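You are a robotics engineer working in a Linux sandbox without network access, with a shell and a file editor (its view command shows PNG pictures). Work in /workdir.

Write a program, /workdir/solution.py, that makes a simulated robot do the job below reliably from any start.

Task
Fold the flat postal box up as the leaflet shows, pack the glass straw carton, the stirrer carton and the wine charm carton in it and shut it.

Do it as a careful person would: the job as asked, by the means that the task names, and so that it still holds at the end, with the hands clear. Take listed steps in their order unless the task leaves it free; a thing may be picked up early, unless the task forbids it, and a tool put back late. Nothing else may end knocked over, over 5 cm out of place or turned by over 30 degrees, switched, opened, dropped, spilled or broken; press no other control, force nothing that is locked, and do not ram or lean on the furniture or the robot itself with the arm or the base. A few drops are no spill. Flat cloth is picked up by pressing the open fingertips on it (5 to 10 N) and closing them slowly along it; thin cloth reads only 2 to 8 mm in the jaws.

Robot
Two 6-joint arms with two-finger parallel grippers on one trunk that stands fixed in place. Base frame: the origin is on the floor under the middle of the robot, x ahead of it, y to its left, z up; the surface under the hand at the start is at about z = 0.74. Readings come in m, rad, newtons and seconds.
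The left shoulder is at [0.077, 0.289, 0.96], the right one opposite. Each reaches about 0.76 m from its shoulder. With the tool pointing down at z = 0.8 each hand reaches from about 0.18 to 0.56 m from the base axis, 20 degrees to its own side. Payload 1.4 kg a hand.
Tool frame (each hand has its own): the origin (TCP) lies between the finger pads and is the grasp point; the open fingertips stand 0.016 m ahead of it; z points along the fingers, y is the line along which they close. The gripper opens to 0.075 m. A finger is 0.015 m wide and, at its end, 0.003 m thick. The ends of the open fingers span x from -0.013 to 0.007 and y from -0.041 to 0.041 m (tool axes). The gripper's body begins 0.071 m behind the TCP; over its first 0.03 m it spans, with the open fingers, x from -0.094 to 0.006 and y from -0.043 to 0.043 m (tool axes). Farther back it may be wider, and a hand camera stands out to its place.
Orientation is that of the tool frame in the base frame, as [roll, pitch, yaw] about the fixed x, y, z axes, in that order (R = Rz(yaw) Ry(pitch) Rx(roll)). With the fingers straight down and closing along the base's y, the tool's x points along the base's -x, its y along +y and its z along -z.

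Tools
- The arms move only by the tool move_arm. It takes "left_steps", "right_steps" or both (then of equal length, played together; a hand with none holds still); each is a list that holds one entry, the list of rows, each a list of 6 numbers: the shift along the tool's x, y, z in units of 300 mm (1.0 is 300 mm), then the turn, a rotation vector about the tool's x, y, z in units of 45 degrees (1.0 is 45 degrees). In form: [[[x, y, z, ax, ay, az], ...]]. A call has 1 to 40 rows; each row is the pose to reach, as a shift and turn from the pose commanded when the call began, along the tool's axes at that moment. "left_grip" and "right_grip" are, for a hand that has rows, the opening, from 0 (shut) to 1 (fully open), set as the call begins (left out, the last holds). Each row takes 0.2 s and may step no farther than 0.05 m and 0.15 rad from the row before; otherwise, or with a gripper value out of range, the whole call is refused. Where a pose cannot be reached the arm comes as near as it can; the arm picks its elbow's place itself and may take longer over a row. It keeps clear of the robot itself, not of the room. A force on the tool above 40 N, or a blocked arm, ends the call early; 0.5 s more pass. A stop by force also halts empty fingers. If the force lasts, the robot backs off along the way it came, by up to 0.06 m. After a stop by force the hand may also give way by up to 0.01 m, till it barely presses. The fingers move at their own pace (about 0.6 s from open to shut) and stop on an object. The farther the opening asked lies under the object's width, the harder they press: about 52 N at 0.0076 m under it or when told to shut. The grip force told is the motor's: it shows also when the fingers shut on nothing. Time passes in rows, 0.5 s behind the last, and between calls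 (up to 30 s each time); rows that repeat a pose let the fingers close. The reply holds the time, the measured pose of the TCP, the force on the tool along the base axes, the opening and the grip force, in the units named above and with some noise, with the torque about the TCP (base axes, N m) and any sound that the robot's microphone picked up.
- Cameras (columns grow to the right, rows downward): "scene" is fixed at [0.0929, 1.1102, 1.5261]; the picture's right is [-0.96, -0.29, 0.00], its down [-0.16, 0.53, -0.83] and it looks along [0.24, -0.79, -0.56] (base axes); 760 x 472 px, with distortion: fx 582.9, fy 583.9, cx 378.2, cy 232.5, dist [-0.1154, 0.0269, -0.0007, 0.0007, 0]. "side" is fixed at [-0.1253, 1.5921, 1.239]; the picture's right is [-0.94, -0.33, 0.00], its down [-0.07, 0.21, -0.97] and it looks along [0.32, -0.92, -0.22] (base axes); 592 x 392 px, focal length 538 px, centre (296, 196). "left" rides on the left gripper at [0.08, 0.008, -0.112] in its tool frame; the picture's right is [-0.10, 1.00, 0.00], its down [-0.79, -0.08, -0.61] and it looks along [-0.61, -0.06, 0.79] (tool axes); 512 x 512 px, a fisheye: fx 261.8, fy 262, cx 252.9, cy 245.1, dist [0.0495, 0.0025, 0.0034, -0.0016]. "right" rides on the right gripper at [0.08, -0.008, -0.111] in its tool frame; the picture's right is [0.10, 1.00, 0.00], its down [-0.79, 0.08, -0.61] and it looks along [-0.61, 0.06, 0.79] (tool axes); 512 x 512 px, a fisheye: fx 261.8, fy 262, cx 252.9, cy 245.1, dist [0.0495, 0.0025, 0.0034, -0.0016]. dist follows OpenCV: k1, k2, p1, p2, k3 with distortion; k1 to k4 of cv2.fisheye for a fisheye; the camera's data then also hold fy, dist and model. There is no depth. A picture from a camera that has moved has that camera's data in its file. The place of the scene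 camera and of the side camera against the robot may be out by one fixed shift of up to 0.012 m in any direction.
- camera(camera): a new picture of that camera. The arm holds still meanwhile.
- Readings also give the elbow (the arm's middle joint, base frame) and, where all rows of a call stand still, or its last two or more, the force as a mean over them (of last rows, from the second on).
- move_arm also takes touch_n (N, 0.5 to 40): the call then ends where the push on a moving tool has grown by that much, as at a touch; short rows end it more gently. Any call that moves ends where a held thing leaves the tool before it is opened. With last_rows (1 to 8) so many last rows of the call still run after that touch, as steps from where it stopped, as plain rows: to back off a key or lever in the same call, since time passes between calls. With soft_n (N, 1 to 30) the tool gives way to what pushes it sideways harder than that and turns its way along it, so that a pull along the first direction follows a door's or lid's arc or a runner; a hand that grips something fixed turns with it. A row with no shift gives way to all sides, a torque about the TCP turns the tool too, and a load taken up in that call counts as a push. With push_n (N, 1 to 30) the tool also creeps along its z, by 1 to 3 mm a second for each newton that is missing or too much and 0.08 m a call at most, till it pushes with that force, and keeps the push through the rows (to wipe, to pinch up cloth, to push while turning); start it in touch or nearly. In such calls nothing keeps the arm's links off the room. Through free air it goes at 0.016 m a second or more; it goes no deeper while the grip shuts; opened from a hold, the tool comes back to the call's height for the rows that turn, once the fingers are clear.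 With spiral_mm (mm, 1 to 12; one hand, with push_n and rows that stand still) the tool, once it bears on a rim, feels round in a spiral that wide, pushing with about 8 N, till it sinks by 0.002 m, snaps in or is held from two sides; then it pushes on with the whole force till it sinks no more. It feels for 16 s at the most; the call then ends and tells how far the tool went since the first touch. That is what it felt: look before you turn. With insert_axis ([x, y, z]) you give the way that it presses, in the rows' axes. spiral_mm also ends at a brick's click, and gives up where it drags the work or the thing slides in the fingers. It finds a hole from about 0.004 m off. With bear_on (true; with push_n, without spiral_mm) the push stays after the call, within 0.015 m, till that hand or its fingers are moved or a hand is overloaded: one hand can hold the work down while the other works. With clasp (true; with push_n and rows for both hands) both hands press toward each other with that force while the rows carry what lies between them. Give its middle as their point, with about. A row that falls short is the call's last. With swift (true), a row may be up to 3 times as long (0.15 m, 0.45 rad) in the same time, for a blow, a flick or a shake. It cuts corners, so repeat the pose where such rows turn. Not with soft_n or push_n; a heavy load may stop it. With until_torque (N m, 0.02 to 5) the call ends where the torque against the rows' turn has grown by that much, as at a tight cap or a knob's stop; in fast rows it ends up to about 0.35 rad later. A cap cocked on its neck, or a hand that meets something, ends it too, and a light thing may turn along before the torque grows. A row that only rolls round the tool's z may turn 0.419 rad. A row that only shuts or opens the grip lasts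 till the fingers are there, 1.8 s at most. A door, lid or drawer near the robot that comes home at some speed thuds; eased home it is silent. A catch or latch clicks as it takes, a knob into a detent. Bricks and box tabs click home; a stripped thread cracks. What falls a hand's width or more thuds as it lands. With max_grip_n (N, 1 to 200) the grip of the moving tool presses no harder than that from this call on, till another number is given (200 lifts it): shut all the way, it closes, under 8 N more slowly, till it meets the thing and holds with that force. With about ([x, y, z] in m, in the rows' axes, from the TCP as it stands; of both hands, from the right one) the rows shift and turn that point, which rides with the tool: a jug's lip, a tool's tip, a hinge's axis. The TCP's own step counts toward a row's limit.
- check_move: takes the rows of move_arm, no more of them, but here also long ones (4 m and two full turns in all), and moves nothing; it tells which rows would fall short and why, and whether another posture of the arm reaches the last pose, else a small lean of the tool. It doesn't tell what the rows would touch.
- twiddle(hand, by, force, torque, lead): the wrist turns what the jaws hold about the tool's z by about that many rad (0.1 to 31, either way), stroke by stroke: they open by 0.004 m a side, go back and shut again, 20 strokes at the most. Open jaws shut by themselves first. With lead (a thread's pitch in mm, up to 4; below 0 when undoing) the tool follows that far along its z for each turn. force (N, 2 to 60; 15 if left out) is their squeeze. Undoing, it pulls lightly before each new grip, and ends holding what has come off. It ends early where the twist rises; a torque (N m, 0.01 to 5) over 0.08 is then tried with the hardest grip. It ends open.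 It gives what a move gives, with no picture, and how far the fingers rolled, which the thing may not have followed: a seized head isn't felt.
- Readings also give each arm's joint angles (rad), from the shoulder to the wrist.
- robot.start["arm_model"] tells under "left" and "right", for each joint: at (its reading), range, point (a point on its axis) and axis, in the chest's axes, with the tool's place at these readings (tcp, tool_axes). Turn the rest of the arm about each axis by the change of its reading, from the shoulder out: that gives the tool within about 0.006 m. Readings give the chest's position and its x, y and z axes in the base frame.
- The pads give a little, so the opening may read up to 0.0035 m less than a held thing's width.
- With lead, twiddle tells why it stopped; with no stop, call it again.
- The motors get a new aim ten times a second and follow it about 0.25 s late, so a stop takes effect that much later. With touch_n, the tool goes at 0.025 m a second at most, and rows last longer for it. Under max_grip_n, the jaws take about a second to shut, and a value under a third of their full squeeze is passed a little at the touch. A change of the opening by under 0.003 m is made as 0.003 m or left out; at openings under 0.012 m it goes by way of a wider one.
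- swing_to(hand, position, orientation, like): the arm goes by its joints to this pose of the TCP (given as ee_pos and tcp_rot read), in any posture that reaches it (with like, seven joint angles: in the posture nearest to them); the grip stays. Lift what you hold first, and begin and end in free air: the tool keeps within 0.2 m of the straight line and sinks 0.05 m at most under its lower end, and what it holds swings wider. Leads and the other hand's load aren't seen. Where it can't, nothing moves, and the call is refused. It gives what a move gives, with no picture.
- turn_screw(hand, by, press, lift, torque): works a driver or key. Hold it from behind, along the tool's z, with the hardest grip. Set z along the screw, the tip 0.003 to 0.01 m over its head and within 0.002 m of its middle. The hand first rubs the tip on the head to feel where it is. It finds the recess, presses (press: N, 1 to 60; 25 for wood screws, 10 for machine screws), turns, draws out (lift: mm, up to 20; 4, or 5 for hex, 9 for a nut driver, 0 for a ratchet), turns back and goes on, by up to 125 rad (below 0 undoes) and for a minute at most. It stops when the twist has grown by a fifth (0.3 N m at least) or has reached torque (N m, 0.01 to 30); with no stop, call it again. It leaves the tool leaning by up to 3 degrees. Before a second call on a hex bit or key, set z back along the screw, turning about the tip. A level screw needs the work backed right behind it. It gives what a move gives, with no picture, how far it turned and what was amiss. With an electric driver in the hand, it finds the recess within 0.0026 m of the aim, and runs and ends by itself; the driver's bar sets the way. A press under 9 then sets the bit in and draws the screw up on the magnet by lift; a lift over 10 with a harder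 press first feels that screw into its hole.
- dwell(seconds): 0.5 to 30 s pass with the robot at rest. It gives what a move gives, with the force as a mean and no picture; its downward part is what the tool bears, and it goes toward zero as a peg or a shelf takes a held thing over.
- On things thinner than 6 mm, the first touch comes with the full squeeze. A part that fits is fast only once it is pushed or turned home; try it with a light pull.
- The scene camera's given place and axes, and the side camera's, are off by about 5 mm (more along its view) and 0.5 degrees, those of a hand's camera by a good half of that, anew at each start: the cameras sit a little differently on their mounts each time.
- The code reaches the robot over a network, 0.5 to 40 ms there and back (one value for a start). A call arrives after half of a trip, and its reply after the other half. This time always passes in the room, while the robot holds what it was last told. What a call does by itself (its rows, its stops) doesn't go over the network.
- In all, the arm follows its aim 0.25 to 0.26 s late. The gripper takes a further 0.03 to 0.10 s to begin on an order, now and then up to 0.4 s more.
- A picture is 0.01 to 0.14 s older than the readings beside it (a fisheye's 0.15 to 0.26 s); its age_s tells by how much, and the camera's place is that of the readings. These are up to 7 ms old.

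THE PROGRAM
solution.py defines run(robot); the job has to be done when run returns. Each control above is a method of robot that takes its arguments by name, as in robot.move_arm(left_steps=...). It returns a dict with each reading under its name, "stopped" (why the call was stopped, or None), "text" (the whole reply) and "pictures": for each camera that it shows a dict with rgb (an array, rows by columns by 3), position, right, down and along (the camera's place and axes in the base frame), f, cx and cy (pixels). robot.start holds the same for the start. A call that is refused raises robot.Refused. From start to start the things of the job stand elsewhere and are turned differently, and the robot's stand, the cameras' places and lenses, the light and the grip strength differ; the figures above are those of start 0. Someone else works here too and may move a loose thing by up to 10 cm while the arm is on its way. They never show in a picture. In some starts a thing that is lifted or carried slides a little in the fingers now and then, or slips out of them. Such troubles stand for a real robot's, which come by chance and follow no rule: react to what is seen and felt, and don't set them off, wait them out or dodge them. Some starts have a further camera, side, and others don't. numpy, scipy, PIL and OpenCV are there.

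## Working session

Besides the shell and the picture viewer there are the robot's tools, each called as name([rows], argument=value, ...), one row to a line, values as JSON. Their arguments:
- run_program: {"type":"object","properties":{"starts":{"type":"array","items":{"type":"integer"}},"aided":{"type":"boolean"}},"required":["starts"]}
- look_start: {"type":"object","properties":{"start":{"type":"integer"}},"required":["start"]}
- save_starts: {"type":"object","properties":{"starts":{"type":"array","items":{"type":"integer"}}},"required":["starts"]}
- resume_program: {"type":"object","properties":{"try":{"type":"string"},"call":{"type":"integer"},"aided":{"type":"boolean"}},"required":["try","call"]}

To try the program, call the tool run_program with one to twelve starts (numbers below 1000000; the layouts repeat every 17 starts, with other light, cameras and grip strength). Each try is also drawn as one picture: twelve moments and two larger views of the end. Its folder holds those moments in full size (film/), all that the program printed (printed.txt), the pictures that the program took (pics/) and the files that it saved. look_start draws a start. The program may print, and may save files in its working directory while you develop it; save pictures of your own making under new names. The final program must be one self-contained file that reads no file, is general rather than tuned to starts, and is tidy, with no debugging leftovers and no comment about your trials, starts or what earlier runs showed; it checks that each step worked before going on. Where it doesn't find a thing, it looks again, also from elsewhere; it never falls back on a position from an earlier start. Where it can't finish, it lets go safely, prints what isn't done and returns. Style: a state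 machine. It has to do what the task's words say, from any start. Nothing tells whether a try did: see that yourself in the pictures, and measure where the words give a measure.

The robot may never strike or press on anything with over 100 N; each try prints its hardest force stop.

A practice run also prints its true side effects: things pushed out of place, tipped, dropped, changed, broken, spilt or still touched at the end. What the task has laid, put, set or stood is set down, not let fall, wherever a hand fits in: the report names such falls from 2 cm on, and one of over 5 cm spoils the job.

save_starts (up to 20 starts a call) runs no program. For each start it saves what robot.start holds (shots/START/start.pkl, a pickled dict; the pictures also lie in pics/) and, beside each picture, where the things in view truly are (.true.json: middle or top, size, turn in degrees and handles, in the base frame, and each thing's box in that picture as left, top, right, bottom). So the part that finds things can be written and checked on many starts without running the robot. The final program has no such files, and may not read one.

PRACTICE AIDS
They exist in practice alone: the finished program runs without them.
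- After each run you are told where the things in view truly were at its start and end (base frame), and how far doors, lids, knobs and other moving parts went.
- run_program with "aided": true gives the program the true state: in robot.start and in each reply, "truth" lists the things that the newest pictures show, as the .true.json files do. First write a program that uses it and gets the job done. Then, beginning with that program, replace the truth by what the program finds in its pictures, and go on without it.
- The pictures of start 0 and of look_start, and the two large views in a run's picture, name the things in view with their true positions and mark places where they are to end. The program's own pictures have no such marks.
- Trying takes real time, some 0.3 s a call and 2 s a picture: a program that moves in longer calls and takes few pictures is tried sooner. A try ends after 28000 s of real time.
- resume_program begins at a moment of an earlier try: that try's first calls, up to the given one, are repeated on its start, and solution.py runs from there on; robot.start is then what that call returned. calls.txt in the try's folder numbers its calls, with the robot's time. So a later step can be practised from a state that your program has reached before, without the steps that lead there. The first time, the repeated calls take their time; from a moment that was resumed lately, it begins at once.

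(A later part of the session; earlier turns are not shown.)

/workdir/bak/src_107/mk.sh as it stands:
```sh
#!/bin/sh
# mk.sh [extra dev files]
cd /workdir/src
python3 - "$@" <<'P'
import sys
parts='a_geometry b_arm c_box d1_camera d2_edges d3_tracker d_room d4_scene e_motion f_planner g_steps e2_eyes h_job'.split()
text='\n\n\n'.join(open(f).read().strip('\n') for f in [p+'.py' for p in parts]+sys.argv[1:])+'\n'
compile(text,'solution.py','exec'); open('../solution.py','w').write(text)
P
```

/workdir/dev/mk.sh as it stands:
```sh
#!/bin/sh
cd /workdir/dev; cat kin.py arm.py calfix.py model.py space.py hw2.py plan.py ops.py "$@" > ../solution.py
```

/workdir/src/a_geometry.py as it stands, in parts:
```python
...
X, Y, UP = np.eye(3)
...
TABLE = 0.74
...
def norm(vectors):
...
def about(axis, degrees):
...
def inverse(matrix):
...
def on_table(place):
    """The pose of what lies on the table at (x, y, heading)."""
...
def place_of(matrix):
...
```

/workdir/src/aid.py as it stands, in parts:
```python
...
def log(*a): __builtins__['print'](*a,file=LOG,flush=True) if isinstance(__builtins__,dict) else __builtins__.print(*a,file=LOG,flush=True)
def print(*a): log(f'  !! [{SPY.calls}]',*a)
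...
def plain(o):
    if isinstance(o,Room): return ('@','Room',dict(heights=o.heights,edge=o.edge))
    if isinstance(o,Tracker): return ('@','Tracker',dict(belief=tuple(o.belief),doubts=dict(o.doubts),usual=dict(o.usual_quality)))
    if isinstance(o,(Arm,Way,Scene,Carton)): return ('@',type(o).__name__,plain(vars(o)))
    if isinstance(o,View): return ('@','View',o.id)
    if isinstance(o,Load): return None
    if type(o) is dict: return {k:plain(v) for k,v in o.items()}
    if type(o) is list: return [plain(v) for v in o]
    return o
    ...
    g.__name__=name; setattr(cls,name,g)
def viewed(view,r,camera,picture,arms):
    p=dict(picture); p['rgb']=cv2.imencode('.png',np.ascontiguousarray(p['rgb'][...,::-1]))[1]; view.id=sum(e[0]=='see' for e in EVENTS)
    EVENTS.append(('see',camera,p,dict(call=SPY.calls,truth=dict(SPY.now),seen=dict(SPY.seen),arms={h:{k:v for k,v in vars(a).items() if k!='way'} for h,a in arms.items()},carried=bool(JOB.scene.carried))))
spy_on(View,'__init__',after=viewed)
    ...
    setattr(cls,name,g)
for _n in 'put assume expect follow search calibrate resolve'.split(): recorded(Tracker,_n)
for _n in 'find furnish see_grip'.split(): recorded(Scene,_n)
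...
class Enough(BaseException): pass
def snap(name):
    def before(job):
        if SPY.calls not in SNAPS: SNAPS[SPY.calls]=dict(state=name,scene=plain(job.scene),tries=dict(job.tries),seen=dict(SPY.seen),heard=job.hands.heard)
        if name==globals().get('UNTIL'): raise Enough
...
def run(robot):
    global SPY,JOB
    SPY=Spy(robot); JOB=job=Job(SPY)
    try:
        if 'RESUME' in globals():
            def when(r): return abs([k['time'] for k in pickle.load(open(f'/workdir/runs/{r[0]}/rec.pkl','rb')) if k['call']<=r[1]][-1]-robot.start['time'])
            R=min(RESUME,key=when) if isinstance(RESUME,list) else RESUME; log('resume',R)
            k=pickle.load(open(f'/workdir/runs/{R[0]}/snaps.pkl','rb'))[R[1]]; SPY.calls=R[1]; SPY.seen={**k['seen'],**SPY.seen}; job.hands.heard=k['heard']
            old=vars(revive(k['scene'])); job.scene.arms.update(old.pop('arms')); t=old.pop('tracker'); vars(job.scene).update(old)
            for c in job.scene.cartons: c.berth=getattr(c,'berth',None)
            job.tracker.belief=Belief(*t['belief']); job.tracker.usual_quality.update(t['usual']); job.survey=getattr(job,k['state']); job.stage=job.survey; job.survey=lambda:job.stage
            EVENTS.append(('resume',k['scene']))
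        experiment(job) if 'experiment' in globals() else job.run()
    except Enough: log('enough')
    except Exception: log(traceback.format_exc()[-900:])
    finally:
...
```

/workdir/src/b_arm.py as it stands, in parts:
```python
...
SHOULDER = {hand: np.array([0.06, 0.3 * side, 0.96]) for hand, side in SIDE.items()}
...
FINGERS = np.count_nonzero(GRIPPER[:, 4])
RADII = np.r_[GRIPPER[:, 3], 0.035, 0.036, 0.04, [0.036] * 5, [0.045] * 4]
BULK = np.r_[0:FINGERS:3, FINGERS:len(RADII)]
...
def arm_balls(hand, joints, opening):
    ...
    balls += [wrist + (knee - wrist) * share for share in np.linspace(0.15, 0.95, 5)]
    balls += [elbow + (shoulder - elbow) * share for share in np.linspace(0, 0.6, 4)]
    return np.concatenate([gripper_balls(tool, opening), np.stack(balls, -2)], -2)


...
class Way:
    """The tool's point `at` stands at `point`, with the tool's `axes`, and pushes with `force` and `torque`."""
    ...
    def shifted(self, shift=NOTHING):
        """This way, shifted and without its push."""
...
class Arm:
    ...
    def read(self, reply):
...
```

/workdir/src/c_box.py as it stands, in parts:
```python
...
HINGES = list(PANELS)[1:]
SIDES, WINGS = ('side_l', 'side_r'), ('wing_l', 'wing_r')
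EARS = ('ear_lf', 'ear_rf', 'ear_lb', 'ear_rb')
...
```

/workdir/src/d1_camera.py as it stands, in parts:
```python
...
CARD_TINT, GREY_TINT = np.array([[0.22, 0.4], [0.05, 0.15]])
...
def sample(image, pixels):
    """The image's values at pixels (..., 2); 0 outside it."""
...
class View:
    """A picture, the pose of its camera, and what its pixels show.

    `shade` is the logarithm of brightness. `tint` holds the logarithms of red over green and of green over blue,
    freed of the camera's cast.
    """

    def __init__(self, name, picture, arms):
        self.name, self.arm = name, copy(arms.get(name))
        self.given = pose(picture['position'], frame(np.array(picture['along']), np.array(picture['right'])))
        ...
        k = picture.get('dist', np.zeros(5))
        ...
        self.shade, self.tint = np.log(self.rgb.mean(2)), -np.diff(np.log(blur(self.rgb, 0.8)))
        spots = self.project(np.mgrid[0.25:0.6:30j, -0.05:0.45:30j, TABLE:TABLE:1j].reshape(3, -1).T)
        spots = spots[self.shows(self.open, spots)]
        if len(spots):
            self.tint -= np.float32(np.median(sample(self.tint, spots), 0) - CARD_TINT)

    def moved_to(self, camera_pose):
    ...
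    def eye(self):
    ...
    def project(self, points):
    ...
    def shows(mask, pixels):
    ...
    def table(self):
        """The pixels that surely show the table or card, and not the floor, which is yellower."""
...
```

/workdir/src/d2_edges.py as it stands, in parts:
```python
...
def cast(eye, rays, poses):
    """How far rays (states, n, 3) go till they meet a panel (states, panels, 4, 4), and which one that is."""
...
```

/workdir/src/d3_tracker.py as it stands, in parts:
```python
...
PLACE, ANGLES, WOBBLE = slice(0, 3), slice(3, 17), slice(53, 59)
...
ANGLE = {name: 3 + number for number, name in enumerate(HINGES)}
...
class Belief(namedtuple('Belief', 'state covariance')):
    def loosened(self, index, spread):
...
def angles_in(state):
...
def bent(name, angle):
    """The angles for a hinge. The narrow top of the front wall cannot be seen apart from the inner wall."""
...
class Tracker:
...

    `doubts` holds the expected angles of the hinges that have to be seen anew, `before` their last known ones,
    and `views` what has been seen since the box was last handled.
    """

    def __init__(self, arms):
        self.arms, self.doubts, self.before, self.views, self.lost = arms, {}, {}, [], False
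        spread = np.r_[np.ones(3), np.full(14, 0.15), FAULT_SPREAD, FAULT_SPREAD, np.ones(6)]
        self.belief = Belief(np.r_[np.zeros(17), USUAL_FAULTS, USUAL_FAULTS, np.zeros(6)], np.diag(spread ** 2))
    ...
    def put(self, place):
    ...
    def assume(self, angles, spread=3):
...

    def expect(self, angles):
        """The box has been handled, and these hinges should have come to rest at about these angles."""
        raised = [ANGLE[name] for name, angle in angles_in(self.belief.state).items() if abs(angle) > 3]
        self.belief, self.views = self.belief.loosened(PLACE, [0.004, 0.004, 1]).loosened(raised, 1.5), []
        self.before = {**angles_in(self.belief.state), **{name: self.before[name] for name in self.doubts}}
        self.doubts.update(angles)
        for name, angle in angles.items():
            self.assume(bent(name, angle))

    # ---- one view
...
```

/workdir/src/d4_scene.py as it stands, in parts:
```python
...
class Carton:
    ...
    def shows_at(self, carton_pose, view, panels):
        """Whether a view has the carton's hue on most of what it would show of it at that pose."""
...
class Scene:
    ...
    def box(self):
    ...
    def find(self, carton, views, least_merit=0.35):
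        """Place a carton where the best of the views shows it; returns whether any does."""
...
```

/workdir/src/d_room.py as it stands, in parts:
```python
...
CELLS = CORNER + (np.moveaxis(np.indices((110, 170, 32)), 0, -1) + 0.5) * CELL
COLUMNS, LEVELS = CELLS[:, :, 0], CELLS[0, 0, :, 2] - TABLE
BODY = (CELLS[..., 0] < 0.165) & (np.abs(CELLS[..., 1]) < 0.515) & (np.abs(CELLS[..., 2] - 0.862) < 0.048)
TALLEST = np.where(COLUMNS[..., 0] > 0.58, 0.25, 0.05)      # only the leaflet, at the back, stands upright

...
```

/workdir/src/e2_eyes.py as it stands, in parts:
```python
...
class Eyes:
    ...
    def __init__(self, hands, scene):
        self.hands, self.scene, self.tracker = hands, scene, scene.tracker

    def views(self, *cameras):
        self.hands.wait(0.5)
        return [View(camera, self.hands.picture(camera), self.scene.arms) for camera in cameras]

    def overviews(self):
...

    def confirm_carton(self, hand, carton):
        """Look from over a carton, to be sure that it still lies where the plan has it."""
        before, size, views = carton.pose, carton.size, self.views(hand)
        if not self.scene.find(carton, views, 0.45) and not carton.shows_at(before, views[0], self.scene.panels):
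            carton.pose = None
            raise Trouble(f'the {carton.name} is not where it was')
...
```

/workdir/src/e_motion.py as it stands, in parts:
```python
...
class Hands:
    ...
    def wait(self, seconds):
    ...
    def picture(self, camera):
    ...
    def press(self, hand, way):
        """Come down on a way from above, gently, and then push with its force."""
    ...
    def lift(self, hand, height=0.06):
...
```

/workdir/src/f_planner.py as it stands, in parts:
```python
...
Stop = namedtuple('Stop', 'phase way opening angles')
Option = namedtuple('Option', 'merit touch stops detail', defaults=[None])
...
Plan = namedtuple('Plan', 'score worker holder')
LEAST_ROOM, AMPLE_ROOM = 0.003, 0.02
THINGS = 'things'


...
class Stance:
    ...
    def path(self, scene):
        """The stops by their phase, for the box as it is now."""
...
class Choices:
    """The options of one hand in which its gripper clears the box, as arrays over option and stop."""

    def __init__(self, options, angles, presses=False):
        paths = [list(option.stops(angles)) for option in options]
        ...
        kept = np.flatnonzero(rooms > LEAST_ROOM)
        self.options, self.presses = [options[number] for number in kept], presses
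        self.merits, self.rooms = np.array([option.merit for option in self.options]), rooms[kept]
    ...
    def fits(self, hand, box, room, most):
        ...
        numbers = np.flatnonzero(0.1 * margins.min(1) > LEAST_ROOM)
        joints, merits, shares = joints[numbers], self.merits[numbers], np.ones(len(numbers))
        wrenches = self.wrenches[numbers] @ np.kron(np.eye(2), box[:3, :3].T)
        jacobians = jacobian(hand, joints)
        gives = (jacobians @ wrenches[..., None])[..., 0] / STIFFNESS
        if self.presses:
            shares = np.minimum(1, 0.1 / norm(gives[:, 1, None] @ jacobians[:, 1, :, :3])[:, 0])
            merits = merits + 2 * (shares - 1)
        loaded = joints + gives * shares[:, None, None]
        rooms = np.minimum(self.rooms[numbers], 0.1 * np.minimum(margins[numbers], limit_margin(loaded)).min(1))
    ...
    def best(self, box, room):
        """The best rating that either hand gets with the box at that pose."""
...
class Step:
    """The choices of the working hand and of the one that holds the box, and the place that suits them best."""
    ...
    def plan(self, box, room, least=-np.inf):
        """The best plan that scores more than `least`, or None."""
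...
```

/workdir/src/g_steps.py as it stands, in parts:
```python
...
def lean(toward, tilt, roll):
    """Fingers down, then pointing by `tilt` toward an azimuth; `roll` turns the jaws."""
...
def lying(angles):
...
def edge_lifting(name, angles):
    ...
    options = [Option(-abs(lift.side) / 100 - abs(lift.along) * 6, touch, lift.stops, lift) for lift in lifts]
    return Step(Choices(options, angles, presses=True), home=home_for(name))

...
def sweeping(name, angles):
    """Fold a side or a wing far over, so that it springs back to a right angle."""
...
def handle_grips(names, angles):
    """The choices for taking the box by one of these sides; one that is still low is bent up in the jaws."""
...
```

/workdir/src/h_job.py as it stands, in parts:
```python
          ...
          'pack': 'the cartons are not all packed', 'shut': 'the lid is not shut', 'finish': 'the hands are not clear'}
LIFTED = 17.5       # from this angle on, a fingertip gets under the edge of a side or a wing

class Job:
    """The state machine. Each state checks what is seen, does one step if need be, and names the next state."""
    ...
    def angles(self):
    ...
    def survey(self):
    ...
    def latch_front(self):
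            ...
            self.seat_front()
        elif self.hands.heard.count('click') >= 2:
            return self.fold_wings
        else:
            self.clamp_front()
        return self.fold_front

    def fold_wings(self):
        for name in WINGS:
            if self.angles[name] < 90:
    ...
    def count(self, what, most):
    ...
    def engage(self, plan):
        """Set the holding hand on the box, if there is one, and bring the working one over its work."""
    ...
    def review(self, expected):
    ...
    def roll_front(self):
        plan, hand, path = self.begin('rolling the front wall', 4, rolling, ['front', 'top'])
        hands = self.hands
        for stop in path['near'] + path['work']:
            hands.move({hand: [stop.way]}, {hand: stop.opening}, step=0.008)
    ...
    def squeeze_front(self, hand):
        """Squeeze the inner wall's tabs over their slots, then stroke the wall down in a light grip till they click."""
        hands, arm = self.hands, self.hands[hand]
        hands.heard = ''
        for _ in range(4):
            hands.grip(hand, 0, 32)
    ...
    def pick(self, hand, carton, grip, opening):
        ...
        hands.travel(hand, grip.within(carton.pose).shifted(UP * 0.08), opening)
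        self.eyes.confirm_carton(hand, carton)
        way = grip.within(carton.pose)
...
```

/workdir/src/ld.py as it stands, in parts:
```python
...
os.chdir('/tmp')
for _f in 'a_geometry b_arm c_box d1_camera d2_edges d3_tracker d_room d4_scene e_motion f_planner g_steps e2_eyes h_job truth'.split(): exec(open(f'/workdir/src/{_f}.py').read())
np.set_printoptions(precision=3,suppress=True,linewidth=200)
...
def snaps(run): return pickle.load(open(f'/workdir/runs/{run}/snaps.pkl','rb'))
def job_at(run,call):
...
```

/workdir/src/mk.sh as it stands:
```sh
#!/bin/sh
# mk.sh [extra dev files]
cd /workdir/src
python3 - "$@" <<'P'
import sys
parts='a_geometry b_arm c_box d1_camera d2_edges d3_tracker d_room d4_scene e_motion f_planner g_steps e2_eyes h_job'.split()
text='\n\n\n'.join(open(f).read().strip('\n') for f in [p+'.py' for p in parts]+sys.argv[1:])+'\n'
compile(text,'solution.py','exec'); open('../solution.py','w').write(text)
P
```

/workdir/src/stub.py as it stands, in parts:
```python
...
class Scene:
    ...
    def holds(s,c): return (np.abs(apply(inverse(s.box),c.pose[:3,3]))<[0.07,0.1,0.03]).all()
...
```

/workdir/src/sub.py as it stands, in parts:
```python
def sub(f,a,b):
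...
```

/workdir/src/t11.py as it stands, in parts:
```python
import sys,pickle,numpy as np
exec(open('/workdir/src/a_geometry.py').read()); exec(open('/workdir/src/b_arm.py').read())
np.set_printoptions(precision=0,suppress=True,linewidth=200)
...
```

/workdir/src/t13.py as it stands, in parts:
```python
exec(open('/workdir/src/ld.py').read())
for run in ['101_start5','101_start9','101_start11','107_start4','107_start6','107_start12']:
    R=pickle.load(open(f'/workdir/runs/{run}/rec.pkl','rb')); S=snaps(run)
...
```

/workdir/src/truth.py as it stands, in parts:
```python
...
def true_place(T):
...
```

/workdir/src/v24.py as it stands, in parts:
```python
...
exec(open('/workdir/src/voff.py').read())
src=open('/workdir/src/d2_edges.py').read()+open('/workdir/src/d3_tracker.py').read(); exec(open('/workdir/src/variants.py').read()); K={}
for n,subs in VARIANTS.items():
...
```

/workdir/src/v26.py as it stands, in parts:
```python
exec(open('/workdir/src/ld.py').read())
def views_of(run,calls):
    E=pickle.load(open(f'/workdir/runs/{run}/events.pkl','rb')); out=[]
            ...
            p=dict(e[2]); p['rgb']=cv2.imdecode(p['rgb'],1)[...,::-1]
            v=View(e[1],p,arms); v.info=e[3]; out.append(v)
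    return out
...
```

```bash
cd /workdir/src; cat > /tmp/p1.py <<'E'
from sub import sub
# A: clicks
sub('h_job.py','''        hands = self.hands
        for stop in path['near'] + path['work']:''','''        hands, hands.heard = self.hands, ''
        for stop in path['near'] + path['work']:'''.replace("hands, hands.heard = self.hands, ''","hands = self.hands\n        hands.heard = ''"))
sub('h_job.py','''        hands, arm = self.hands, self.hands[hand]
        hands.heard = ''
''','''        hands, arm = self.hands, self.hands[hand]
''')
sub('h_job.py','''        elif self.hands.heard.count('click') >= 2:
            return self.fold_wings
        else:
''','''        elif self.hands.heard.count('click') >= 2:
            self.tracker.fix(LATCHED)
            return self.fold_wings
        elif self.tries['clamping the front wall'] >= 3:
            print('The front wall stands, but its two tabs were not both heard to click home.')
            return self.fold_wings
        else:
''')
sub('h_job.py','''LIFTED = 17.5 ''','''LATCHED = {**dict.fromkeys(SIDES + EARS[:2], 90), 'front': 90, 'top': 87, 'inner': 93}
LIFTED = 17.5 ''')
# G: fixed angles
sub('d3_tracker.py','''    `doubts` holds the expected angles of the hinges that have to be seen anew, `before` their last known ones,
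    and `views` what has been seen since the box was last handled.
''','''    `doubts` holds the expected angles of the hinges that have to be seen anew, `before` their last known ones,
    `fixed` the hinges that cannot turn any more, and `views` what has been seen since the box was last handled.
''')
sub('d3_tracker.py','''        self.arms, self.doubts, self.before, self.views, self.lost = arms, {}, {}, [], False
''','''        self.arms, self.lost = arms, False
        self.doubts, self.before, self.fixed, self.views = {}, {}, set(), []
''')
sub('d3_tracker.py','''    def expect(self, angles):
        """The box has been handled, and these hinges should have come to rest at about these angles."""
        raised = [ANGLE[name] for name, angle in angles_in(self.belief.state).items() if abs(angle) > 3]
        self.belief, self.views = self.belief.loosened(PLACE, [0.004, 0.004, 1]).loosened(raised, 1.5), []
        self.before = {**angles_in(self.belief.state), **{name: self.before[name] for name in self.doubts}}
        self.doubts.update(angles)
        for name, angle in angles.items():
            self.assume(bent(name, angle))
''','''    def fix(self, angles):
        self.assume(angles, 0.4)
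        self.fixed.update(angles)

    def expect(self, angles):
        """The box has been handled, and these hinges should have come to rest at about these angles."""
        known = angles_in(self.belief.state)
        raised = [ANGLE[name] for name in HINGES if abs(known[name]) > 3 and name not in self.fixed]
        self.belief, self.views = self.belief.loosened(PLACE, [0.004, 0.004, 1]).loosened(raised, 1.5), []
        self.before = {**known, **{name: self.before[name] for name in self.doubts}}
        for name, angle in angles.items():
            if name not in self.fixed:
                self.doubts[name] = angle
                self.assume(bent(name, angle))
''')
# B: colour cast
sub('d1_camera.py','''    freed of the camera's cast.
    """

    def __init__(self, name, picture, arms):
''','''    freed of the picture's `cast`; `usual_cast` is that of the camera's first view of the whole table.
    """

    def __init__(self, name, picture, arms, usual_cast=None):
''')
sub('d1_camera.py','''        spots = self.project(np.mgrid[0.25:0.6:30j, -0.05:0.45:30j, TABLE:TABLE:1j].reshape(3, -1).T)
        spots = spots[self.shows(self.open, spots)]
        if len(spots):
            self.tint -= np.float32(np.median(sample(self.tint, spots), 0) - CARD_TINT)
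''','''        self.cast = self.cast_on_table(usual_cast)
        self.tint -= np.float32(self.cast)

    def cast_on_table(self, usual):
        """How the tint of card and wood differs from their own. Where little of them shows, the usual cast holds."""
        spots = self.project(np.mgrid[0.25:0.6:30j, -0.05:0.45:30j, TABLE:TABLE:1j].reshape(3, -1).T)
        casts = sample(self.tint, spots)[self.shows(self.open, spots)] - CARD_TINT
        if usual is None:
            return np.median(casts, 0) if len(casts) else np.zeros(2)
        casts = casts[(casts - usual).sum(1) > -0.25]
        return np.median(casts, 0) if len(casts) > 60 else usual
''')
sub('e2_eyes.py','''        self.hands, self.scene, self.tracker = hands, scene, scene.tracker

    def views(self, *cameras):
        self.hands.wait(0.5)
        return [View(camera, self.hands.picture(camera), self.scene.arms) for camera in cameras]
''','''        self.hands, self.scene, self.tracker, self.casts = hands, scene, scene.tracker, {}

    def view(self, camera):
        view = View(camera, self.hands.picture(camera), self.scene.arms, self.casts.get(camera))
        self.casts.setdefault(camera, view.cast)
        return view

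    def views(self, *cameras):
        self.hands.wait(0.5)
        return [self.view(camera) for camera in cameras]
''')
sub('aid.py','def viewed(view,r,camera,picture,arms):','def viewed(view,r,camera,picture,arms,usual=None):')
sub('aid.py',"carried=bool(JOB.scene.carried))","carried=bool(JOB.scene.carried),usual=usual)")
sub('aid.py',"usual=dict(o.usual_quality)))","usual=dict(o.usual_quality),fixed=set(o.fixed)))")
sub('aid.py',"job.tracker.usual_quality.update(t['usual']);","job.tracker.usual_quality.update(t['usual']); job.tracker.fixed=t.get('fixed',set()); job.eyes.casts=k.get('casts',{});")
sub('aid.py',"heard=job.hands.heard)","heard=job.hands.heard,casts=dict(job.eyes.casts))")
sub('aid.py',"'put assume expect follow","'put assume fix expect follow")
sub('v26.py',"v=View(e[1],p,arms); v.info=e[3]; out.append(v)","v=View(e[1],p,arms,CASTS.get((run,e[1]))); CASTS.setdefault((run,e[1]),v.cast); v.info=e[3]; out.append(v)")
sub('v26.py',"def views_of(run,calls):","CASTS={}\ndef views_of(run,calls):\n    if not any(k[0]==run for k in CASTS) and calls!=range(9): views_of(run,range(9))")
# C: shares
sub('f_planner.py','def __init__(self, options, angles, presses=False):','def __init__(self, options, angles):')
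sub('f_planner.py','self.options, self.presses = [options[number] for number in kept], presses','self.options = [options[number] for number in kept]')
sub('f_planner.py','''        joints, merits, shares = joints[numbers], self.merits[numbers], np.ones(len(numbers))
        wrenches = self.wrenches[numbers] @ np.kron(np.eye(2), box[:3, :3].T)
''','''        joints, wrenches = joints[numbers], self.wrenches[numbers] @ np.kron(np.eye(2), box[:3, :3].T)
''')
sub('f_planner.py','''        if self.presses:
            shares = np.minimum(1, 0.1 / norm(gives[:, 1, None] @ jacobians[:, 1, :, :3])[:, 0])
            merits = merits + 2 * (shares - 1)
''','''        shares = MOST_GIVE / norm(gives[..., None, :] @ jacobians[..., :3]).max((1, 2), initial=MOST_GIVE)
        merits = self.merits[numbers] + 2 * (shares - 1)
''')
sub('f_planner.py','''LEAST_ROOM, AMPLE_ROOM = 0.003, 0.02
''','''LEAST_ROOM, AMPLE_ROOM = 0.003, 0.02
MOST_GIVE = 0.105       # an arm whose command lies much farther ahead than this counts as blocked
''')
import re
t=open('g_steps.py').read().replace(', presses=True',''); open('g_steps.py','w').write(t)
# F: body
sub('d_room.py','''BODY = (CELLS[..., 0] < 0.165) & (np.abs(CELLS[..., 1]) < 0.515) & (np.abs(CELLS[..., 2] - 0.862) < 0.048)
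''','''BODY = (CELLS[..., 0] < 0.18) & (np.abs(CELLS[..., 1]) < 0.53) & (np.abs(CELLS[..., 2] - 0.862) < 0.055)
BODY |= np.minimum(*(norm(CELLS - shoulder) for shoulder in SHOULDER.values())) < 0.065
''')
sub('b_arm.py','[0.036] * 5, [0.045] * 4]','[0.036] * 5, [0.045] * 3]')
sub('b_arm.py','np.linspace(0, 0.6, 4)]','(0, 0.18, 0.36)]')
E
cp /tmp/p1.py p1.py; python3 p1.py; rm p1.py; grep -n "View(" *.py | grep -v "^v[0-9]\|^aid_old" | head; python3 src/v26.py 2>/dev/null || python3 v26.py; grep -n "fix\b" rp.py | head -2
```

```text
e2_eyes.py:16:        view = View(camera, self.hands.picture(camera), self.scene.arms, self.casts.get(camera))
rp.py:14:                V[a[2]]=View(e[1],{**e[2],'rgb':rgb_of(e)},A); V[a[2]].id=a[2]; V[a[2]].e=e
voff.py:26:def view_of(e): return View(e[1],{**e[2],'rgb':rgb_of(e)},{h:arm_of(e,h) for h in SIDE})
[(np.float64(0.95), array([  0.387,  -0.256, 129.218])), (np.float64(0.95), array([  0.387,  -0.256, 129.241])), (np.float64(0.05), array([  0.384,  -0.241, 133.015])), (np.float64(-0.05), array([  0.395,  -0.254, 135.42 ]))] [  0.385  -0.257 128.47 ] [0.075 0.045 0.02 ]
hue [-7.41  -6.437 -4.743 -3.605  5.783] str [0.273 0.392 0.415 0.431 0.447] shade [4.688 4.735 4.861]
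[(np.float64(0.96), array([  0.386,  -0.255, 129.235])), (np.float64(0.96), array([  0.386,  -0.255, 129.279])), (np.float64(-0.18), array([  0.382,  -0.244, 147.774])), (np.float64(-0.28), array([  0.389,  -0.255, 146.571]))] [  0.385  -0.257 128.47 ] [0.075 0.045 0.02 ]
hue [-15.8   -14.649 -13.738 -12.724  -7.909] str [0.281 0.401 0.438 0.458 0.468] shade [4.793 4.828 4.997]
[(np.float64(0.96), array([  0.386,  -0.256, 129.818])), (np.float64(0.96), array([  0.386,  -0.256, 129.805])), (np.float64(-0.38), array([  0.382,  -0.248, 116.632])), (np.float64(-0.38), array([  0.383,  -0.255, 109.605]))] [  0.385  -0.257 128.47 ] [0.075 0.045 0.02 ]
hue [-18.101 -17.002 -16.198 -15.287 -11.176] str [0.282 0.342 0.411 0.437 0.459] shade [4.767 4.815 4.946]
```

```bash
cd /workdir/src; cat > /tmp/p1.py <<'E'
from sub import sub
sub('e2_eyes.py','''    def confirm_carton(self, hand, carton):
        """Look from over a carton, to be sure that it still lies where the plan has it."""
        before, size, views = carton.pose, carton.size, self.views(hand)
        if not self.scene.find(carton, views, 0.45) and not carton.shows_at(before, views[0], self.scene.panels):
''','''    def confirm_carton(self, hand, carton, strict):
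        """Look from over a carton, to be sure that it still lies where the plan has it.

        Unless this is strict, what the views of the whole table showed will do where this one shows nothing.
        """
        before, size, views = carton.pose, carton.size, self.views(hand)
        seen = self.scene.find(carton, views, 0.45) or carton.shows_at(before, views[0], self.scene.panels)
        if strict and not seen:
''')
sub('h_job.py','self.eyes.confirm_carton(hand, carton)',"self.eyes.confirm_carton(hand, carton, self.tries[f'packing the {carton.name}'] < 4)")
E
cp /tmp/p1.py p1.py; python3 p1.py; rm p1.py; head -c 700 t7.py; echo; echo ----; head -c 700 t8.py; echo; echo ---; head -c 700 t9.py; echo; echo ---; head -c 900 t10.py; cat truth.py
```

```text
__name__='x'; exec(open('/workdir/src/t6.py').read())
flat=dict.fromkeys(HINGES,0); rng=np.random.default_rng(0)
L={n:edge_lifting(n,flat) for n in SIDES+WINGS}; G={n:handle_grips([n],{**flat,n:20}) for n in SIDES+WINGS}; S={n:sweeping(n,{**flat,n:20}) for n in SIDES}
for n in (3,5,6,8,9,10,11,12,14):
    job,p=layout(n); out=''; room=Room(job.scene.room.heights,(0,0.155))
    for k in range(30):
        d=rng.normal(size=2); d*=0.1*rng.random()**0.5/norm(d); q=p+np.r_[d,rng.normal()*8]*(k>0); box=on_table(q)
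        can=[m for m in SIDES+WINGS if L[m].plan(box,room)]
        sw=max([pl.score for m in can if m in S for pl in [S[m].plan(box,room)] if pl],default=-9)
        out+='S' if sw>0.7
----
exec(open('/workdir/src/ld.py').read())
job=job_at('101_start8',479)
for f,t,i in ((18,0,0),(45,15,5),(50,55,20),(52,82,35),(52,54,63),(52,82,50),(70,82,60)):
    job.tracker.assume(dict(front=f,top=t,inner=i)); A=job.angles
    st=rolling(A); p=st.plan(job.scene.box,job.scene.room); print(f,t,i,len(st.work.options),p and p.score)
    if p and f==52 and t==82 and i==35:
        for s in p.worker.option.stops(A): print('  ',s.phase,(s.way.point-PANELS['front'].crease)*1e3,round(s.opening*1e3),s.way.force,[round(s.angles[n]) for n in FRONT_WALL])
job.tracker.assume(dict(front=90,top=86,inner=94,ear_lf=90,ear_rf=90)); st=clamping(job.angles); print(len(st.work.options),st.plan(job.scene.box,job
---
import sys,pickle,numpy as np
def show(run,first=None,n=9):
    R=pickle.load(open(f'/workdir/runs/{run}/rec.pkl','rb'))
    i=[m for m,k in enumerate(R) if k['angles'].get('inner',0)>106 and k['call']>=(first or 0)][0]
    print(run)
    for k in R[i:i+n]:
        a=k['angles']
        if 'top' not in a: continue
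        f,t,n_=np.radians([a['front'],a['top'],a['inner']])
        d=lambda s:np.array([-np.cos(s),np.sin(s)])
        p=53*d(f)+6.7*d(f+t)+54.7*d(f+t+n_)
        h=min(('left','right'),key=lambda h:k['ways'][h]['point'][2]+ (k['r'][h+'_opening']<0.002))
        print('  ',k['call'],a['front'],a['top'],a['inner'],'tab x %.2f z %.2f'%(p[0],p[1]+1.5),'o%.1f g%.0f'%(k['r'][h+'_openin
---
exec(open('/workdir/src/ld.py').read())
import glob
for d in sorted(glob.glob('/workdir/runs/10[17]_*')+glob.glob('/workdir/runs/095_*')):
    run=os.path.basename(d); R=pickle.load(open(d+'/rec.pkl','rb')); S=snaps(run); rows={}
    for k in R:
        if k['name']!='move_arm' or min(k['angles'].get('side_l',0),0)<-9: continue
        for h in SIDE:
            w=k['ways'][h]; s=max(c for c in S if c<=k['call'])
            if S[s]['state']!='fold_sides' or max(k['angles'].get(n,0) for n in SIDES)<130 or norm(w['force'])<12 or k['ways'][h]['point'][2]<0.75: continue
            a=revive(S[s]['scene'][2]['arms'][h]); a.sense=np.zeros(6)
            c0=a.aim(Way(**w).shifted()); cmd=a.aim(Way(**w)); dj=solve_arm(h,cmd)[0]-solve_arm(h,c0)[0]
            row=(norm(cmd[:3,3]-c0[:3,3]),norm(rotation_vector(cmd[:3,:3]@c0[:3,:3].T)),k['call'],h[0],norm(w['force']),str(np.round(dj,2)),str(np.rou# ---- development only: the true state
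LONG={'front wall':'front','wall top':'top','inner wall':'inner','left side':'side_l','right side':'side_r','left front ear':'ear_lf','right front ear':'ear_rf','left back ear':'ear_lb','right back ear':'ear_rb','back wall':'back','lid':'lid','left lid wing':'wing_l','right lid wing':'wing_r','lid flap':'flap'}
def true_angles(T): return {LONG[n[16:]]:t['now'] for n,t in T.items() if 'now' in t and n[16:] in LONG}
def true_place(T):
    b=T['flat postal box']; P=[(0,0)];Q=[b['centre'][:2]]
    for n,p in {'left side':(0,0.1015),'right side':(0,-0.1015),'front wall':(-0.0766,0),'back wall':(0.0766,0)}.items():
        if 'flat postal box '+n in T: P.append(p);Q.append(T['flat postal box '+n]['pivot'][:2])
    P=np.array(P)@[1,1j];Q=np.array(Q)@[1,1j]; a=np.radians(b['yaw']+90)
    if len(P)>3: a=np.angle(((Q-Q.mean())*np.conj(P-P.mean())).sum())
    c=Q.mean()-np.exp(1j*a)*P.mean()
    return np.array([c.real,c.imag,np.degrees(a)])
def true_room(T,skip=()):
    cells=Room.cells(); taken=np.zeros(Room.SHAPE,bool); T=dict(T)
    if 'white order tray' not in T and 'stirrer carton' in T:
        C=[t for n,t in T.items() if 'carton' in n and 'size' in t]; T['white order tray']=dict(centre=np.mean([t['centre'] for t in C],0)-UP*0.007,yaw=C[0]['yaw'],size=[0.18,0.24,0.012])
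    for n,t in T.items():
        if ('carton' in n and 'size' in t or 'tray' in n) and n not in skip:
            taken|=(np.abs((cells-t['centre'])@about(UP,t['yaw']))<np.array(t['size'])/2+0.003).all(-1)
    return Room(taken,[0,0.22])
```

```bash
cd /workdir/src; cat > t14.py <<'E'
import sys
SRC=sys.argv[1]
exec(open('/workdir/src/ld.py').read().replace("open(f'/workdir/src/{_f}.py')","open(f'{SRC}/{_f}.py')"))
class Got(BaseException): pass
def prepare(self,make):
    step=make(self.angles); p=step.plan(self.scene.box,self.scene.room); nm=getattr(make,'func',make).__name__
    raise Got(f"{nm[:5]}:"+('none' if not p else f"{p.score:.1f}"+(f"/{p.worker.share:.2f}" if p.worker.share<0.99 else '')))
Job.prepare=prepare
for run in ['101_start5','101_start9','101_start11','107_start4','107_start3']:
    out=[]
    for c,k in sorted(snaps(run).items()):
        if k['state'] in('survey','pack','finish'): continue
        job=job_at(run,c); job.hands.heard=k['heard']; job.tries.update({a:min(b,3) for a,b in k['tries'].items()})
        st=getattr(job,k['state'])
        try:
            for _ in range(3): st=st()
        except Got as g: out.append(str(g))
        except Exception as e: out.append('-')
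    print(run,' '.join(out),flush=True)
E
(timeout 550 python3 t14.py /workdir/bak/src_107 > /tmp/old.txt 2>&1 &) ; timeout 560 python3 t14.py /workdir/src > /tmp/new.txt 2>&1; sleep 5; paste -d'\n' /tmp/old.txt /tmp/new.txt
```

```text
101_start5 edge_:2.0 edge_:2.0 edge_:2.0 sweep:0.9 edge_:2.0 edge_:1.9 edge_:1.9 sweep:1.9 ear_b:none ear_b:none ear_b:1.2 ear_b:1.8 ear_b:none front:1.9 rolli:1.5 seati:2.0 seati:2.0 edge_:2.0 sweep:none edge_:2.0 edge_:2.0 sweep:1.7 back_:none flap_:0.9 placi:1.2 -
101_start5 edge_:2.0 edge_:2.0 edge_:2.0 edge_:2.0 edge_:2.0 edge_:1.6/0.87 edge_:1.7 sweep:1.9 ear_b:none ear_b:none ear_b:1.2 ear_b:1.8 ear_b:none front:1.9 rolli:1.5 seati:2.0 seati:2.0 edge_:2.0 sweep:none edge_:2.0 edge_:2.0 sweep:1.8 back_:none flap_:0.9 placi:1.0 -
101_start9 edge_:2.0 edge_:2.0 edge_:2.0 edge_:2.0 sweep:1.4 edge_:none edge_:2.0 edge_:2.0 edge_:2.0 edge_:2.0 sweep:1.9 ear_b:none ear_b:none ear_b:1.2 ear_b:1.8 ear_b:none front:2.0 rolli:1.7 seati:2.0 seati:2.0 edge_:2.0 edge_:2.0 sweep:none edge_:2.0 edge_:2.0 edge_:2.0 edge_:2.0 sweep:1.8 back_:none flap_:1.0 placi:1.2 -
101_start9 edge_:2.0 edge_:2.0 edge_:2.0 edge_:2.0 sweep:1.1 edge_:none edge_:2.0 edge_:2.0 edge_:2.0 edge_:2.0 sweep:1.9 ear_b:none ear_b:none ear_b:0.9 ear_b:1.8 ear_b:none front:2.0 rolli:1.7 seati:2.0 seati:2.0 edge_:2.0 edge_:2.0 sweep:none edge_:2.0 edge_:2.0 edge_:2.0 edge_:2.0 sweep:1.9 back_:none flap_:1.0 placi:1.2 -
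101_start11 edge_:2.0 edge_:2.0 edge_:2.0 sweep:1.9 edge_:2.0 edge_:2.0 edge_:2.0 sweep:1.9 ear_b:none ear_b:none ear_b:1.3 ear_b:1.8 ear_b:none front:1.9 rolli:1.5 seati:2.0 seati:2.0 edge_:1.9 sweep:1.7 edge_:2.0 edge_:2.0 sweep:1.8 back_:none flap_:0.9 placi:1.2 -
101_start11 edge_:2.0 edge_:2.0 edge_:2.0 sweep:1.8 edge_:2.0 edge_:2.0 edge_:2.0 sweep:1.9 ear_b:none ear_b:none ear_b:1.0 ear_b:1.8 ear_b:none front:1.9 rolli:1.5 seati:2.0 seati:2.0 edge_:1.9 sweep:1.2 edge_:2.0 edge_:2.0 sweep:1.8 back_:none flap_:0.9 placi:1.2 -
107_start4 edge_:2.0 edge_:2.0 edge_:2.0 edge_:2.0 edge_:2.0 edge_:2.0 edge_:2.0 edge_:2.0 edge_:2.0 edge_:2.0 edge_:2.0 sweep:1.4 ear_b:none ear_b:none ear_b:1.4 ear_b:1.8 ear_b:none front:2.0 rolli:1.7 seati:2.0 seati:2.0 edge_:2.0 edge_:2.0 edge_:2.0 edge_:2.0 edge_:2.0 edge_:2.0 edge_:2.0 edge_:2.0 edge_:2.0 edge_:2.0 edge_:2.0 edge_:2.0 edge_:2.0 back_:none back_:0.8 flap_:1.0 placi:0.4 -
107_start4 edge_:2.0 edge_:2.0 edge_:2.0 edge_:2.0 edge_:2.0 edge_:2.0 edge_:2.0 edge_:2.0 edge_:2.0 edge_:2.0 edge_:2.0 sweep:1.5 ear_b:none ear_b:none ear_b:1.4 ear_b:1.8 ear_b:none front:2.0 rolli:1.7 seati:2.0 seati:2.0 edge_:2.0 edge_:2.0 edge_:2.0 edge_:2.0 edge_:2.0 edge_:2.0 edge_:2.0 edge_:2.0 edge_:2.0 edge_:2.0 edge_:2.0 edge_:2.0 edge_:2.0 back_:none back_:0.8 flap_:1.0 placi:0.4 -
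107_start3 edge_:2.0 edge_:2.0 sweep:1.8 sweep:1.5 edge_:2.0 edge_:2.0 sweep:1.8 ear_b:none ear_b:0.4 ear_b:1.2 ear_b:1.7 ear_b:none ear_b:1.5 front:1.9 rolli:none seati:2.0 seati:2.0 seati:2.0 seati:2.0 seati:2.0 seati:2.0 seati:2.0 seati:2.0 seati:2.0 seati:2.0 seati:2.0 seati:2.0
107_start3 edge_:2.0 edge_:2.0 sweep:1.4/0.80 sweep:1.1/0.78 edge_:2.0 edge_:2.0 sweep:1.7 ear_b:none ear_b:0.4 ear_b:1.3 ear_b:1.7 ear_b:none ear_b:1.5 front:1.9 rolli:none seati:2.0 seati:2.0 seati:2.0 seati:2.0 seati:2.0 seati:2.0 seati:2.0 seati:2.0 seati:2.0 seati:2.0 seati:2.0 seati:2.0
```

```bash
cd /workdir/src; cat > t15.py <<'E'
exec(open('/workdir/src/ld.py').read())
print(repr(CELLS[26,0,0,0]))
SH=np.minimum(*(norm(CELLS - shoulder) for shoulder in SHOULDER.values())) < 0.065
for run,n in (('101_start5',4),('101_start9',5)):
  c=sorted(c for c,k in snaps(run).items() if k['state']=='fold_sides')[n-1]
  for X0 in (0.16,0.17,0.18):
    BODY=(CELLS[..., 0] < X0) & (np.abs(CELLS[..., 1]) < 0.53) & (np.abs(CELLS[..., 2] - 0.862) < 0.055)|SH
    job=job_at(run,c); box,room=job.scene.box,job.scene.room
    for name in SIDES:
        lifted={**job.angles,name:max(job.angles[name],20)}
        ps=edge_lifting(name,job.angles).plan(box,room),sweeping(name,lifted).plan(box,room)
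        print(run,c,X0,name,round(job.angles[name]),[p and round(p.score,2) for p in ps],handle_grips([name],lifted).best(box,room))
E
python3 t15.py
```

```text
np.float64(0.165)
101_start5 106 0.16 side_l 22 [np.float64(2.0), np.float64(0.94)] -inf
101_start5 106 0.16 side_r 0 [np.float64(2.0), np.float64(0.13)] -inf
101_start5 106 0.17 side_l 22 [np.float64(2.0), None] -inf
101_start5 106 0.17 side_r 0 [np.float64(2.0), np.float64(0.13)] -inf
101_start5 106 0.18 side_l 22 [np.float64(2.0), None] -inf
101_start5 106 0.18 side_r 0 [np.float64(2.0), np.float64(0.13)] -inf
101_start9 129 0.16 side_l 18 [np.float64(2.0), np.float64(1.41)] -inf
101_start9 129 0.16 side_r 0 [np.float64(0.35), None] -inf
101_start9 129 0.17 side_l 18 [np.float64(2.0), np.float64(1.41)] -inf
101_start9 129 0.17 side_r 0 [np.float64(0.35), None] -inf
101_start9 129 0.18 side_l 18 [np.float64(2.0), np.float64(1.06)] -inf
101_start9 129 0.18 side_r 0 [np.float64(0.35), None] -inf
```

```bash
cd /workdir/src; grep -n -i "drag" *.py | grep -v DRAG | head; grep -rl -i "drag" ../dev ../bak 2>/dev/null | head; cat > x.py <<'E'
def experiment(job):
    job.survey()
    scene,hands=job.scene,job.hands
    def pl(): return np.round(true_place(SPY.seen),3)
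    def drag_stops(way,opening,angles):
        yield Stop('above', way.shifted(UP*0.06), opening, angles)
        yield Stop('hold', way, opening, angles)
    for force,opening,move in ((10,0.07,(0.03,0.0,0)),(16,0.07,(0.0,0.0,-20)),(10,0,(0.0,-0.03,0)),(16,0.07,(-0.02,0.03,15))):
        opts=[Option(0,lying(job.angles),partial(drag_stops,Way([0.075,0,0.001],lean(0,0,roll),-UP*force),opening)) for roll in range(0,360,30)]
        plan=Step(Choices(opts,job.angles)).plan(scene.box,scene.room)
        hand,path=job.engage(plan)
        way=path['hold'][0].way
        hands.press(hand,way)
        job.eyes.views('scene'); p0=pl(); h0=hands[hand].tool
        goal=Way(way.point+[move[0],move[1],0],about(UP,move[2])@way.axes,way.force+4*np.array([move[0],move[1],0])/max(np.hypot(*move[:2]),1e-3))
        hands.move({hand:[goal]},step=0.004,turn=0.04)
        job.eyes.views('scene'); p1=pl(); h1=hands[hand].tool
        want=place_of(h1@inverse(h0)@on_table(p0))
        log(hand,force,opening,move,'from',p0,'to',p1,'rigid',np.round(want,3),'hand moved',np.round(h1[:3,3]-h0[:3,3],3))
        hands.lift(hand)
        job.tracker.put(p1); job.review({})
E
./mk.sh truth.py aid.py x.py
```

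```text
../dev/t7.py
../dev/arm.py
../dev/hw2.py
../dev/t9.py
../bak/src_096/g_steps.py
../bak/src_096/b_arm.py
../bak/src_096/x.py
../bak/src_096/h_job.py
../bak/src_107/b_arm.py
```

run_program(starts=[5,11], aided=true)

```text
start 5: the program ran to its end; ended at 162 s after 96 calls; force stops 0; side effects: none; picture: runs/108_start5/film.png
truly, at the start (base frame, m): flat postal box middle [0.387, 0.286, 0.741], turned 26.0 degrees; glass straw carton middle [0.244, -0.133, 0.753], turned 90.0 degrees; flat postal box inside top [0.386, 0.287, 0.743], turned 26.0 degrees; stirrer carton middle [0.319, -0.137, 0.753], turned 87.0 degrees; wine charm carton middle [0.392, -0.142, 0.754], turned 84.0 degrees; flat postal box left side middle [0.272, 0.229, 0.741], turned to 0.0 degrees (shut 90.0, open 0.0); flat postal box left front ear middle [0.317, 0.137, 0.741], turned to -0.0 degrees (shut 90.0, open 0.0); flat postal box left back ear middle [0.227, 0.322, 0.741], turned to 0.0 degrees (shut 90.0, open 0.0); flat postal box front wall middle [0.433, 0.193, 0.741], turned to -0.0 degrees (shut 90.0, open 0.0); flat postal box wall top middle [0.446, 0.166, 0.741], turned to -0.0 degrees (shut 90.0, open 0.0); flat postal box inner wall middle [0.459, 0.14, 0.741], turned to 0.0 degrees (shut 90.0, open 0.0); flat postal box back wall middle [0.342, 0.379, 0.741], turned to -0.0 degrees (shut 90.0, open 0.0); yellow t-shirt middle [0.58, -0.378, 0.772], its own corners (two of the hem, then the upper outer ends) [[0.575, -0.299, 0.741], [0.583, -0.371, 0.741], [0.481, -0.427, 0.741], [0.656, -0.323, 0.741]], the middle of its top edge [0.557, -0.462, 0.745], 20% lying open; flat postal box left lid wing middle [0.192, 0.418, 0.741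], turned to 0.0 degrees (shut 90.0, open 0.0); white order tray middle [0.319, -0.137, 0.746], turned 87.0 degrees; flat postal box right side middle [0.502, 0.342, 0.741], turned to 0.0 degrees (shut 90.0, open 0.0)
truly, at the end (base frame, m): flat postal box middle [0.414, 0.283, 0.742], turned 31.0 degrees; glass straw carton middle [0.244, -0.133, 0.753], turned 90.0 degrees; flat postal box inside top [0.413, 0.284, 0.743], turned 31.0 degrees; stirrer carton middle [0.319, -0.137, 0.753], turned 87.0 degrees; wine charm carton middle [0.392, -0.142, 0.754], turned 84.0 degrees; flat postal box back wall middle [0.36, 0.371, 0.742], turned to 0.0 degrees (shut 90.0, open 0.0); flat postal box front wall middle [0.468, 0.194, 0.742], turned to -0.0 degrees (shut 90.0, open 0.0); flat postal box left side middle [0.304, 0.216, 0.742], turned to 0.3 degrees (shut 90.0, open 0.0); flat postal box right side middle [0.523, 0.349, 0.742], turned to 0.1 degrees (shut 90.0, open 0.0); flat postal box wall top middle [0.483, 0.169, 0.742], turned to 0.0 degrees (shut 90.0, open 0.0); flat postal box left back ear middle [0.251, 0.304, 0.742], turned to 0.1 degrees (shut 90.0, open 0.0); flat postal box right back ear middle [0.47, 0.437, 0.742], turned to 0.2 degrees (shut 90.0, open 0.0); flat postal box left front ear middle [0.358, 0.129, 0.742], turned to -0.0 degrees (shut 90.0, open 0.0); flat postal box inner wall middle [0.498, 0.144, 0.742], turned to 0.0 degrees (shut 90.0, open 0.0); flat postal box right front ear middle [0.577, 0.262, 0.742], turned to -0.0 degrees (shut 90.0, open 0.0); flat postal box lid middle [0.309, 0.455, 0.742], turned to -0.0 degrees (shut 90.0, open 0.0)
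truly, parts that move: flat postal box left side turns from 90 (shut) to 0 (open) degrees: 0 at the start, 0 to 0.3 on the way, 0.3 at the end; flat postal box left front ear turns from 90 (shut) to 0 (open) degrees: -0 at the start, -0 to -0 on the way, -0 at the end; flat postal box left back ear turns from 90 (shut) to 0 (open) degrees: 0 at the start, 0 to 0.1 on the way, 0.1 at the end; flat postal box front wall turns from 90 (shut) to 0 (open) degrees: -0 at the start, -0 to -0 on the way, -0 at the end; flat postal box wall top turns from 90 (shut) to 0 (open) degrees: -0 at the start, -0 to -0 on the way, 0 at the end; flat postal box inner wall turns from 90 (shut) to 0 (open) degrees: 0 at the start, 0 to 0 on the way, 0 at the end; flat postal box back wall turns from 90 (shut) to 0 (open) degrees: -0 at the start, -0 to 0.1 on the way, 0 at the end; flat postal box left lid wing turns from 90 (shut) to 0 (open) degrees: 0 at the start, 0 to 0.3 on the way, 0.3 at the end

start 11: the program ran to its end; ended at 167 s after 97 calls; force stops 0; side effects: none; picture: runs/108_start11/film.png
truly, at the start (base frame, m): flat postal box middle [0.409, 0.198, 0.741], turned 41.0 degrees; glass straw carton middle [0.498, -0.192, 0.753], turned -110.0 degrees; flat postal box inside top [0.408, 0.199, 0.743], turned 41.0 degrees; stirrer carton middle [0.429, -0.162, 0.753], turned -113.0 degrees; wine charm carton middle [0.362, -0.134, 0.754], turned -116.0 degrees; flat postal box left side middle [0.312, 0.114, 0.741], turned to 0.0 degrees (shut 90.0, open 0.0); flat postal box back wall middle [0.342, 0.276, 0.741], turned to -0.0 degrees (shut 90.0, open 0.0); flat postal box left back ear middle [0.245, 0.192, 0.741], turned to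 0.0 degrees (shut 90.0, open 0.0); white order tray middle [0.429, -0.162, 0.746], turned -113.0 degrees; flat postal box front wall middle [0.477, 0.12, 0.741], turned to -0.0 degrees (shut 90.0, open 0.0); flat postal box left front ear middle [0.38, 0.037, 0.741], turned to -0.0 degrees (shut 90.0, open 0.0); flat postal box wall top middle [0.497, 0.097, 0.741], turned to -0.0 degrees (shut 90.0, open 0.0); flat postal box right side middle [0.506, 0.282, 0.741], turned to 0.0 degrees (shut 90.0, open 0.0); flat postal box lid middle [0.278, 0.35, 0.741], turned to -0.0 degrees (shut 90.0, open 0.0); flat postal box inner wall middle [0.516, 0.075, 0.741], turned to 0.0 degrees (shut 90.0, open 0.0); flat postal box left lid wing middle [0.187, 0.276, 0.741], turned to 0.0 degrees (shut 90.0, open 0.0)
truly, at the end (base frame, m): flat postal box middle [0.433, 0.195, 0.742], turned 43.0 degrees; glass straw carton middle [0.498, -0.192, 0.753], turned -110.0 degrees; flat postal box inside top [0.432, 0.196, 0.743], turned 43.0 degrees; stirrer carton middle [0.429, -0.162, 0.753], turned -113.0 degrees; wine charm carton middle [0.362, -0.134, 0.754], turned -116.0 degrees; flat postal box back wall middle [0.362, 0.27, 0.742], turned to -0.0 degrees (shut 90.0, open 0.0); flat postal box front wall middle [0.504, 0.12, 0.742], turned to -0.0 degrees (shut 90.0, open 0.0); flat postal box right side middle [0.526, 0.283, 0.742], turned to 0.2 degrees (shut 90.0, open 0.0); flat postal box left side middle [0.34, 0.107, 0.742], turned to 0.2 degrees (shut 90.0, open 0.0); flat postal box right back ear middle [0.456, 0.357, 0.742], turned to 0.2 degrees (shut 90.0, open 0.0); flat postal box wall top middle [0.524, 0.098, 0.741], turned to 0.0 degrees (shut 90.0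, open 0.0); flat postal box left back ear middle [0.27, 0.182, 0.742], turned to 0.1 degrees (shut 90.0, open 0.0); flat postal box right front ear middle [0.597, 0.208, 0.742], turned to -0.0 degrees (shut 90.0, open 0.0); flat postal box left front ear middle [0.41, 0.032, 0.742], turned to -0.0 degrees (shut 90.0, open 0.0); flat postal box inner wall middle [0.545, 0.077, 0.741], turned to 0.0 degrees (shut 90.0, open 0.0); flat postal box lid middle [0.295, 0.341, 0.741], turned to 0.0 degrees (shut 90.0, open 0.0)
truly, parts that move: flat postal box left side turns from 90 (shut) to 0 (open) degrees: 0 at the start, 0 to 0.2 on the way, 0.2 at the end; flat postal box back wall turns from 90 (shut) to 0 (open) degrees: -0 at the start, -0 to 0.1 on the way, -0 at the end; flat postal box left back ear turns from 90 (shut) to 0 (open) degrees: 0 at the start, 0 to 0.1 on the way, 0.1 at the end; flat postal box front wall turns from 90 (shut) to 0 (open) degrees: -0 at the start, -0 to 0.1 on the way, -0 at the end; flat postal box left front ear turns from 90 (shut) to 0 (open) degrees: -0 at the start, -0 to -0 on the way, -0 at the end; flat postal box wall top turns from 90 (shut) to 0 (open) degrees: -0 at the start, -0 to -0 on the way, 0 at the end; flat postal box right side turns from 90 (shut) to 0 (open) degrees: 0 at the start, 0 to 0.2 on the way, 0.2 at the end; flat postal box lid turns from 90 (shut) to 0 (open) degrees: -0 at the start, -0.1 to 0.1 on the way, 0 at the end
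```

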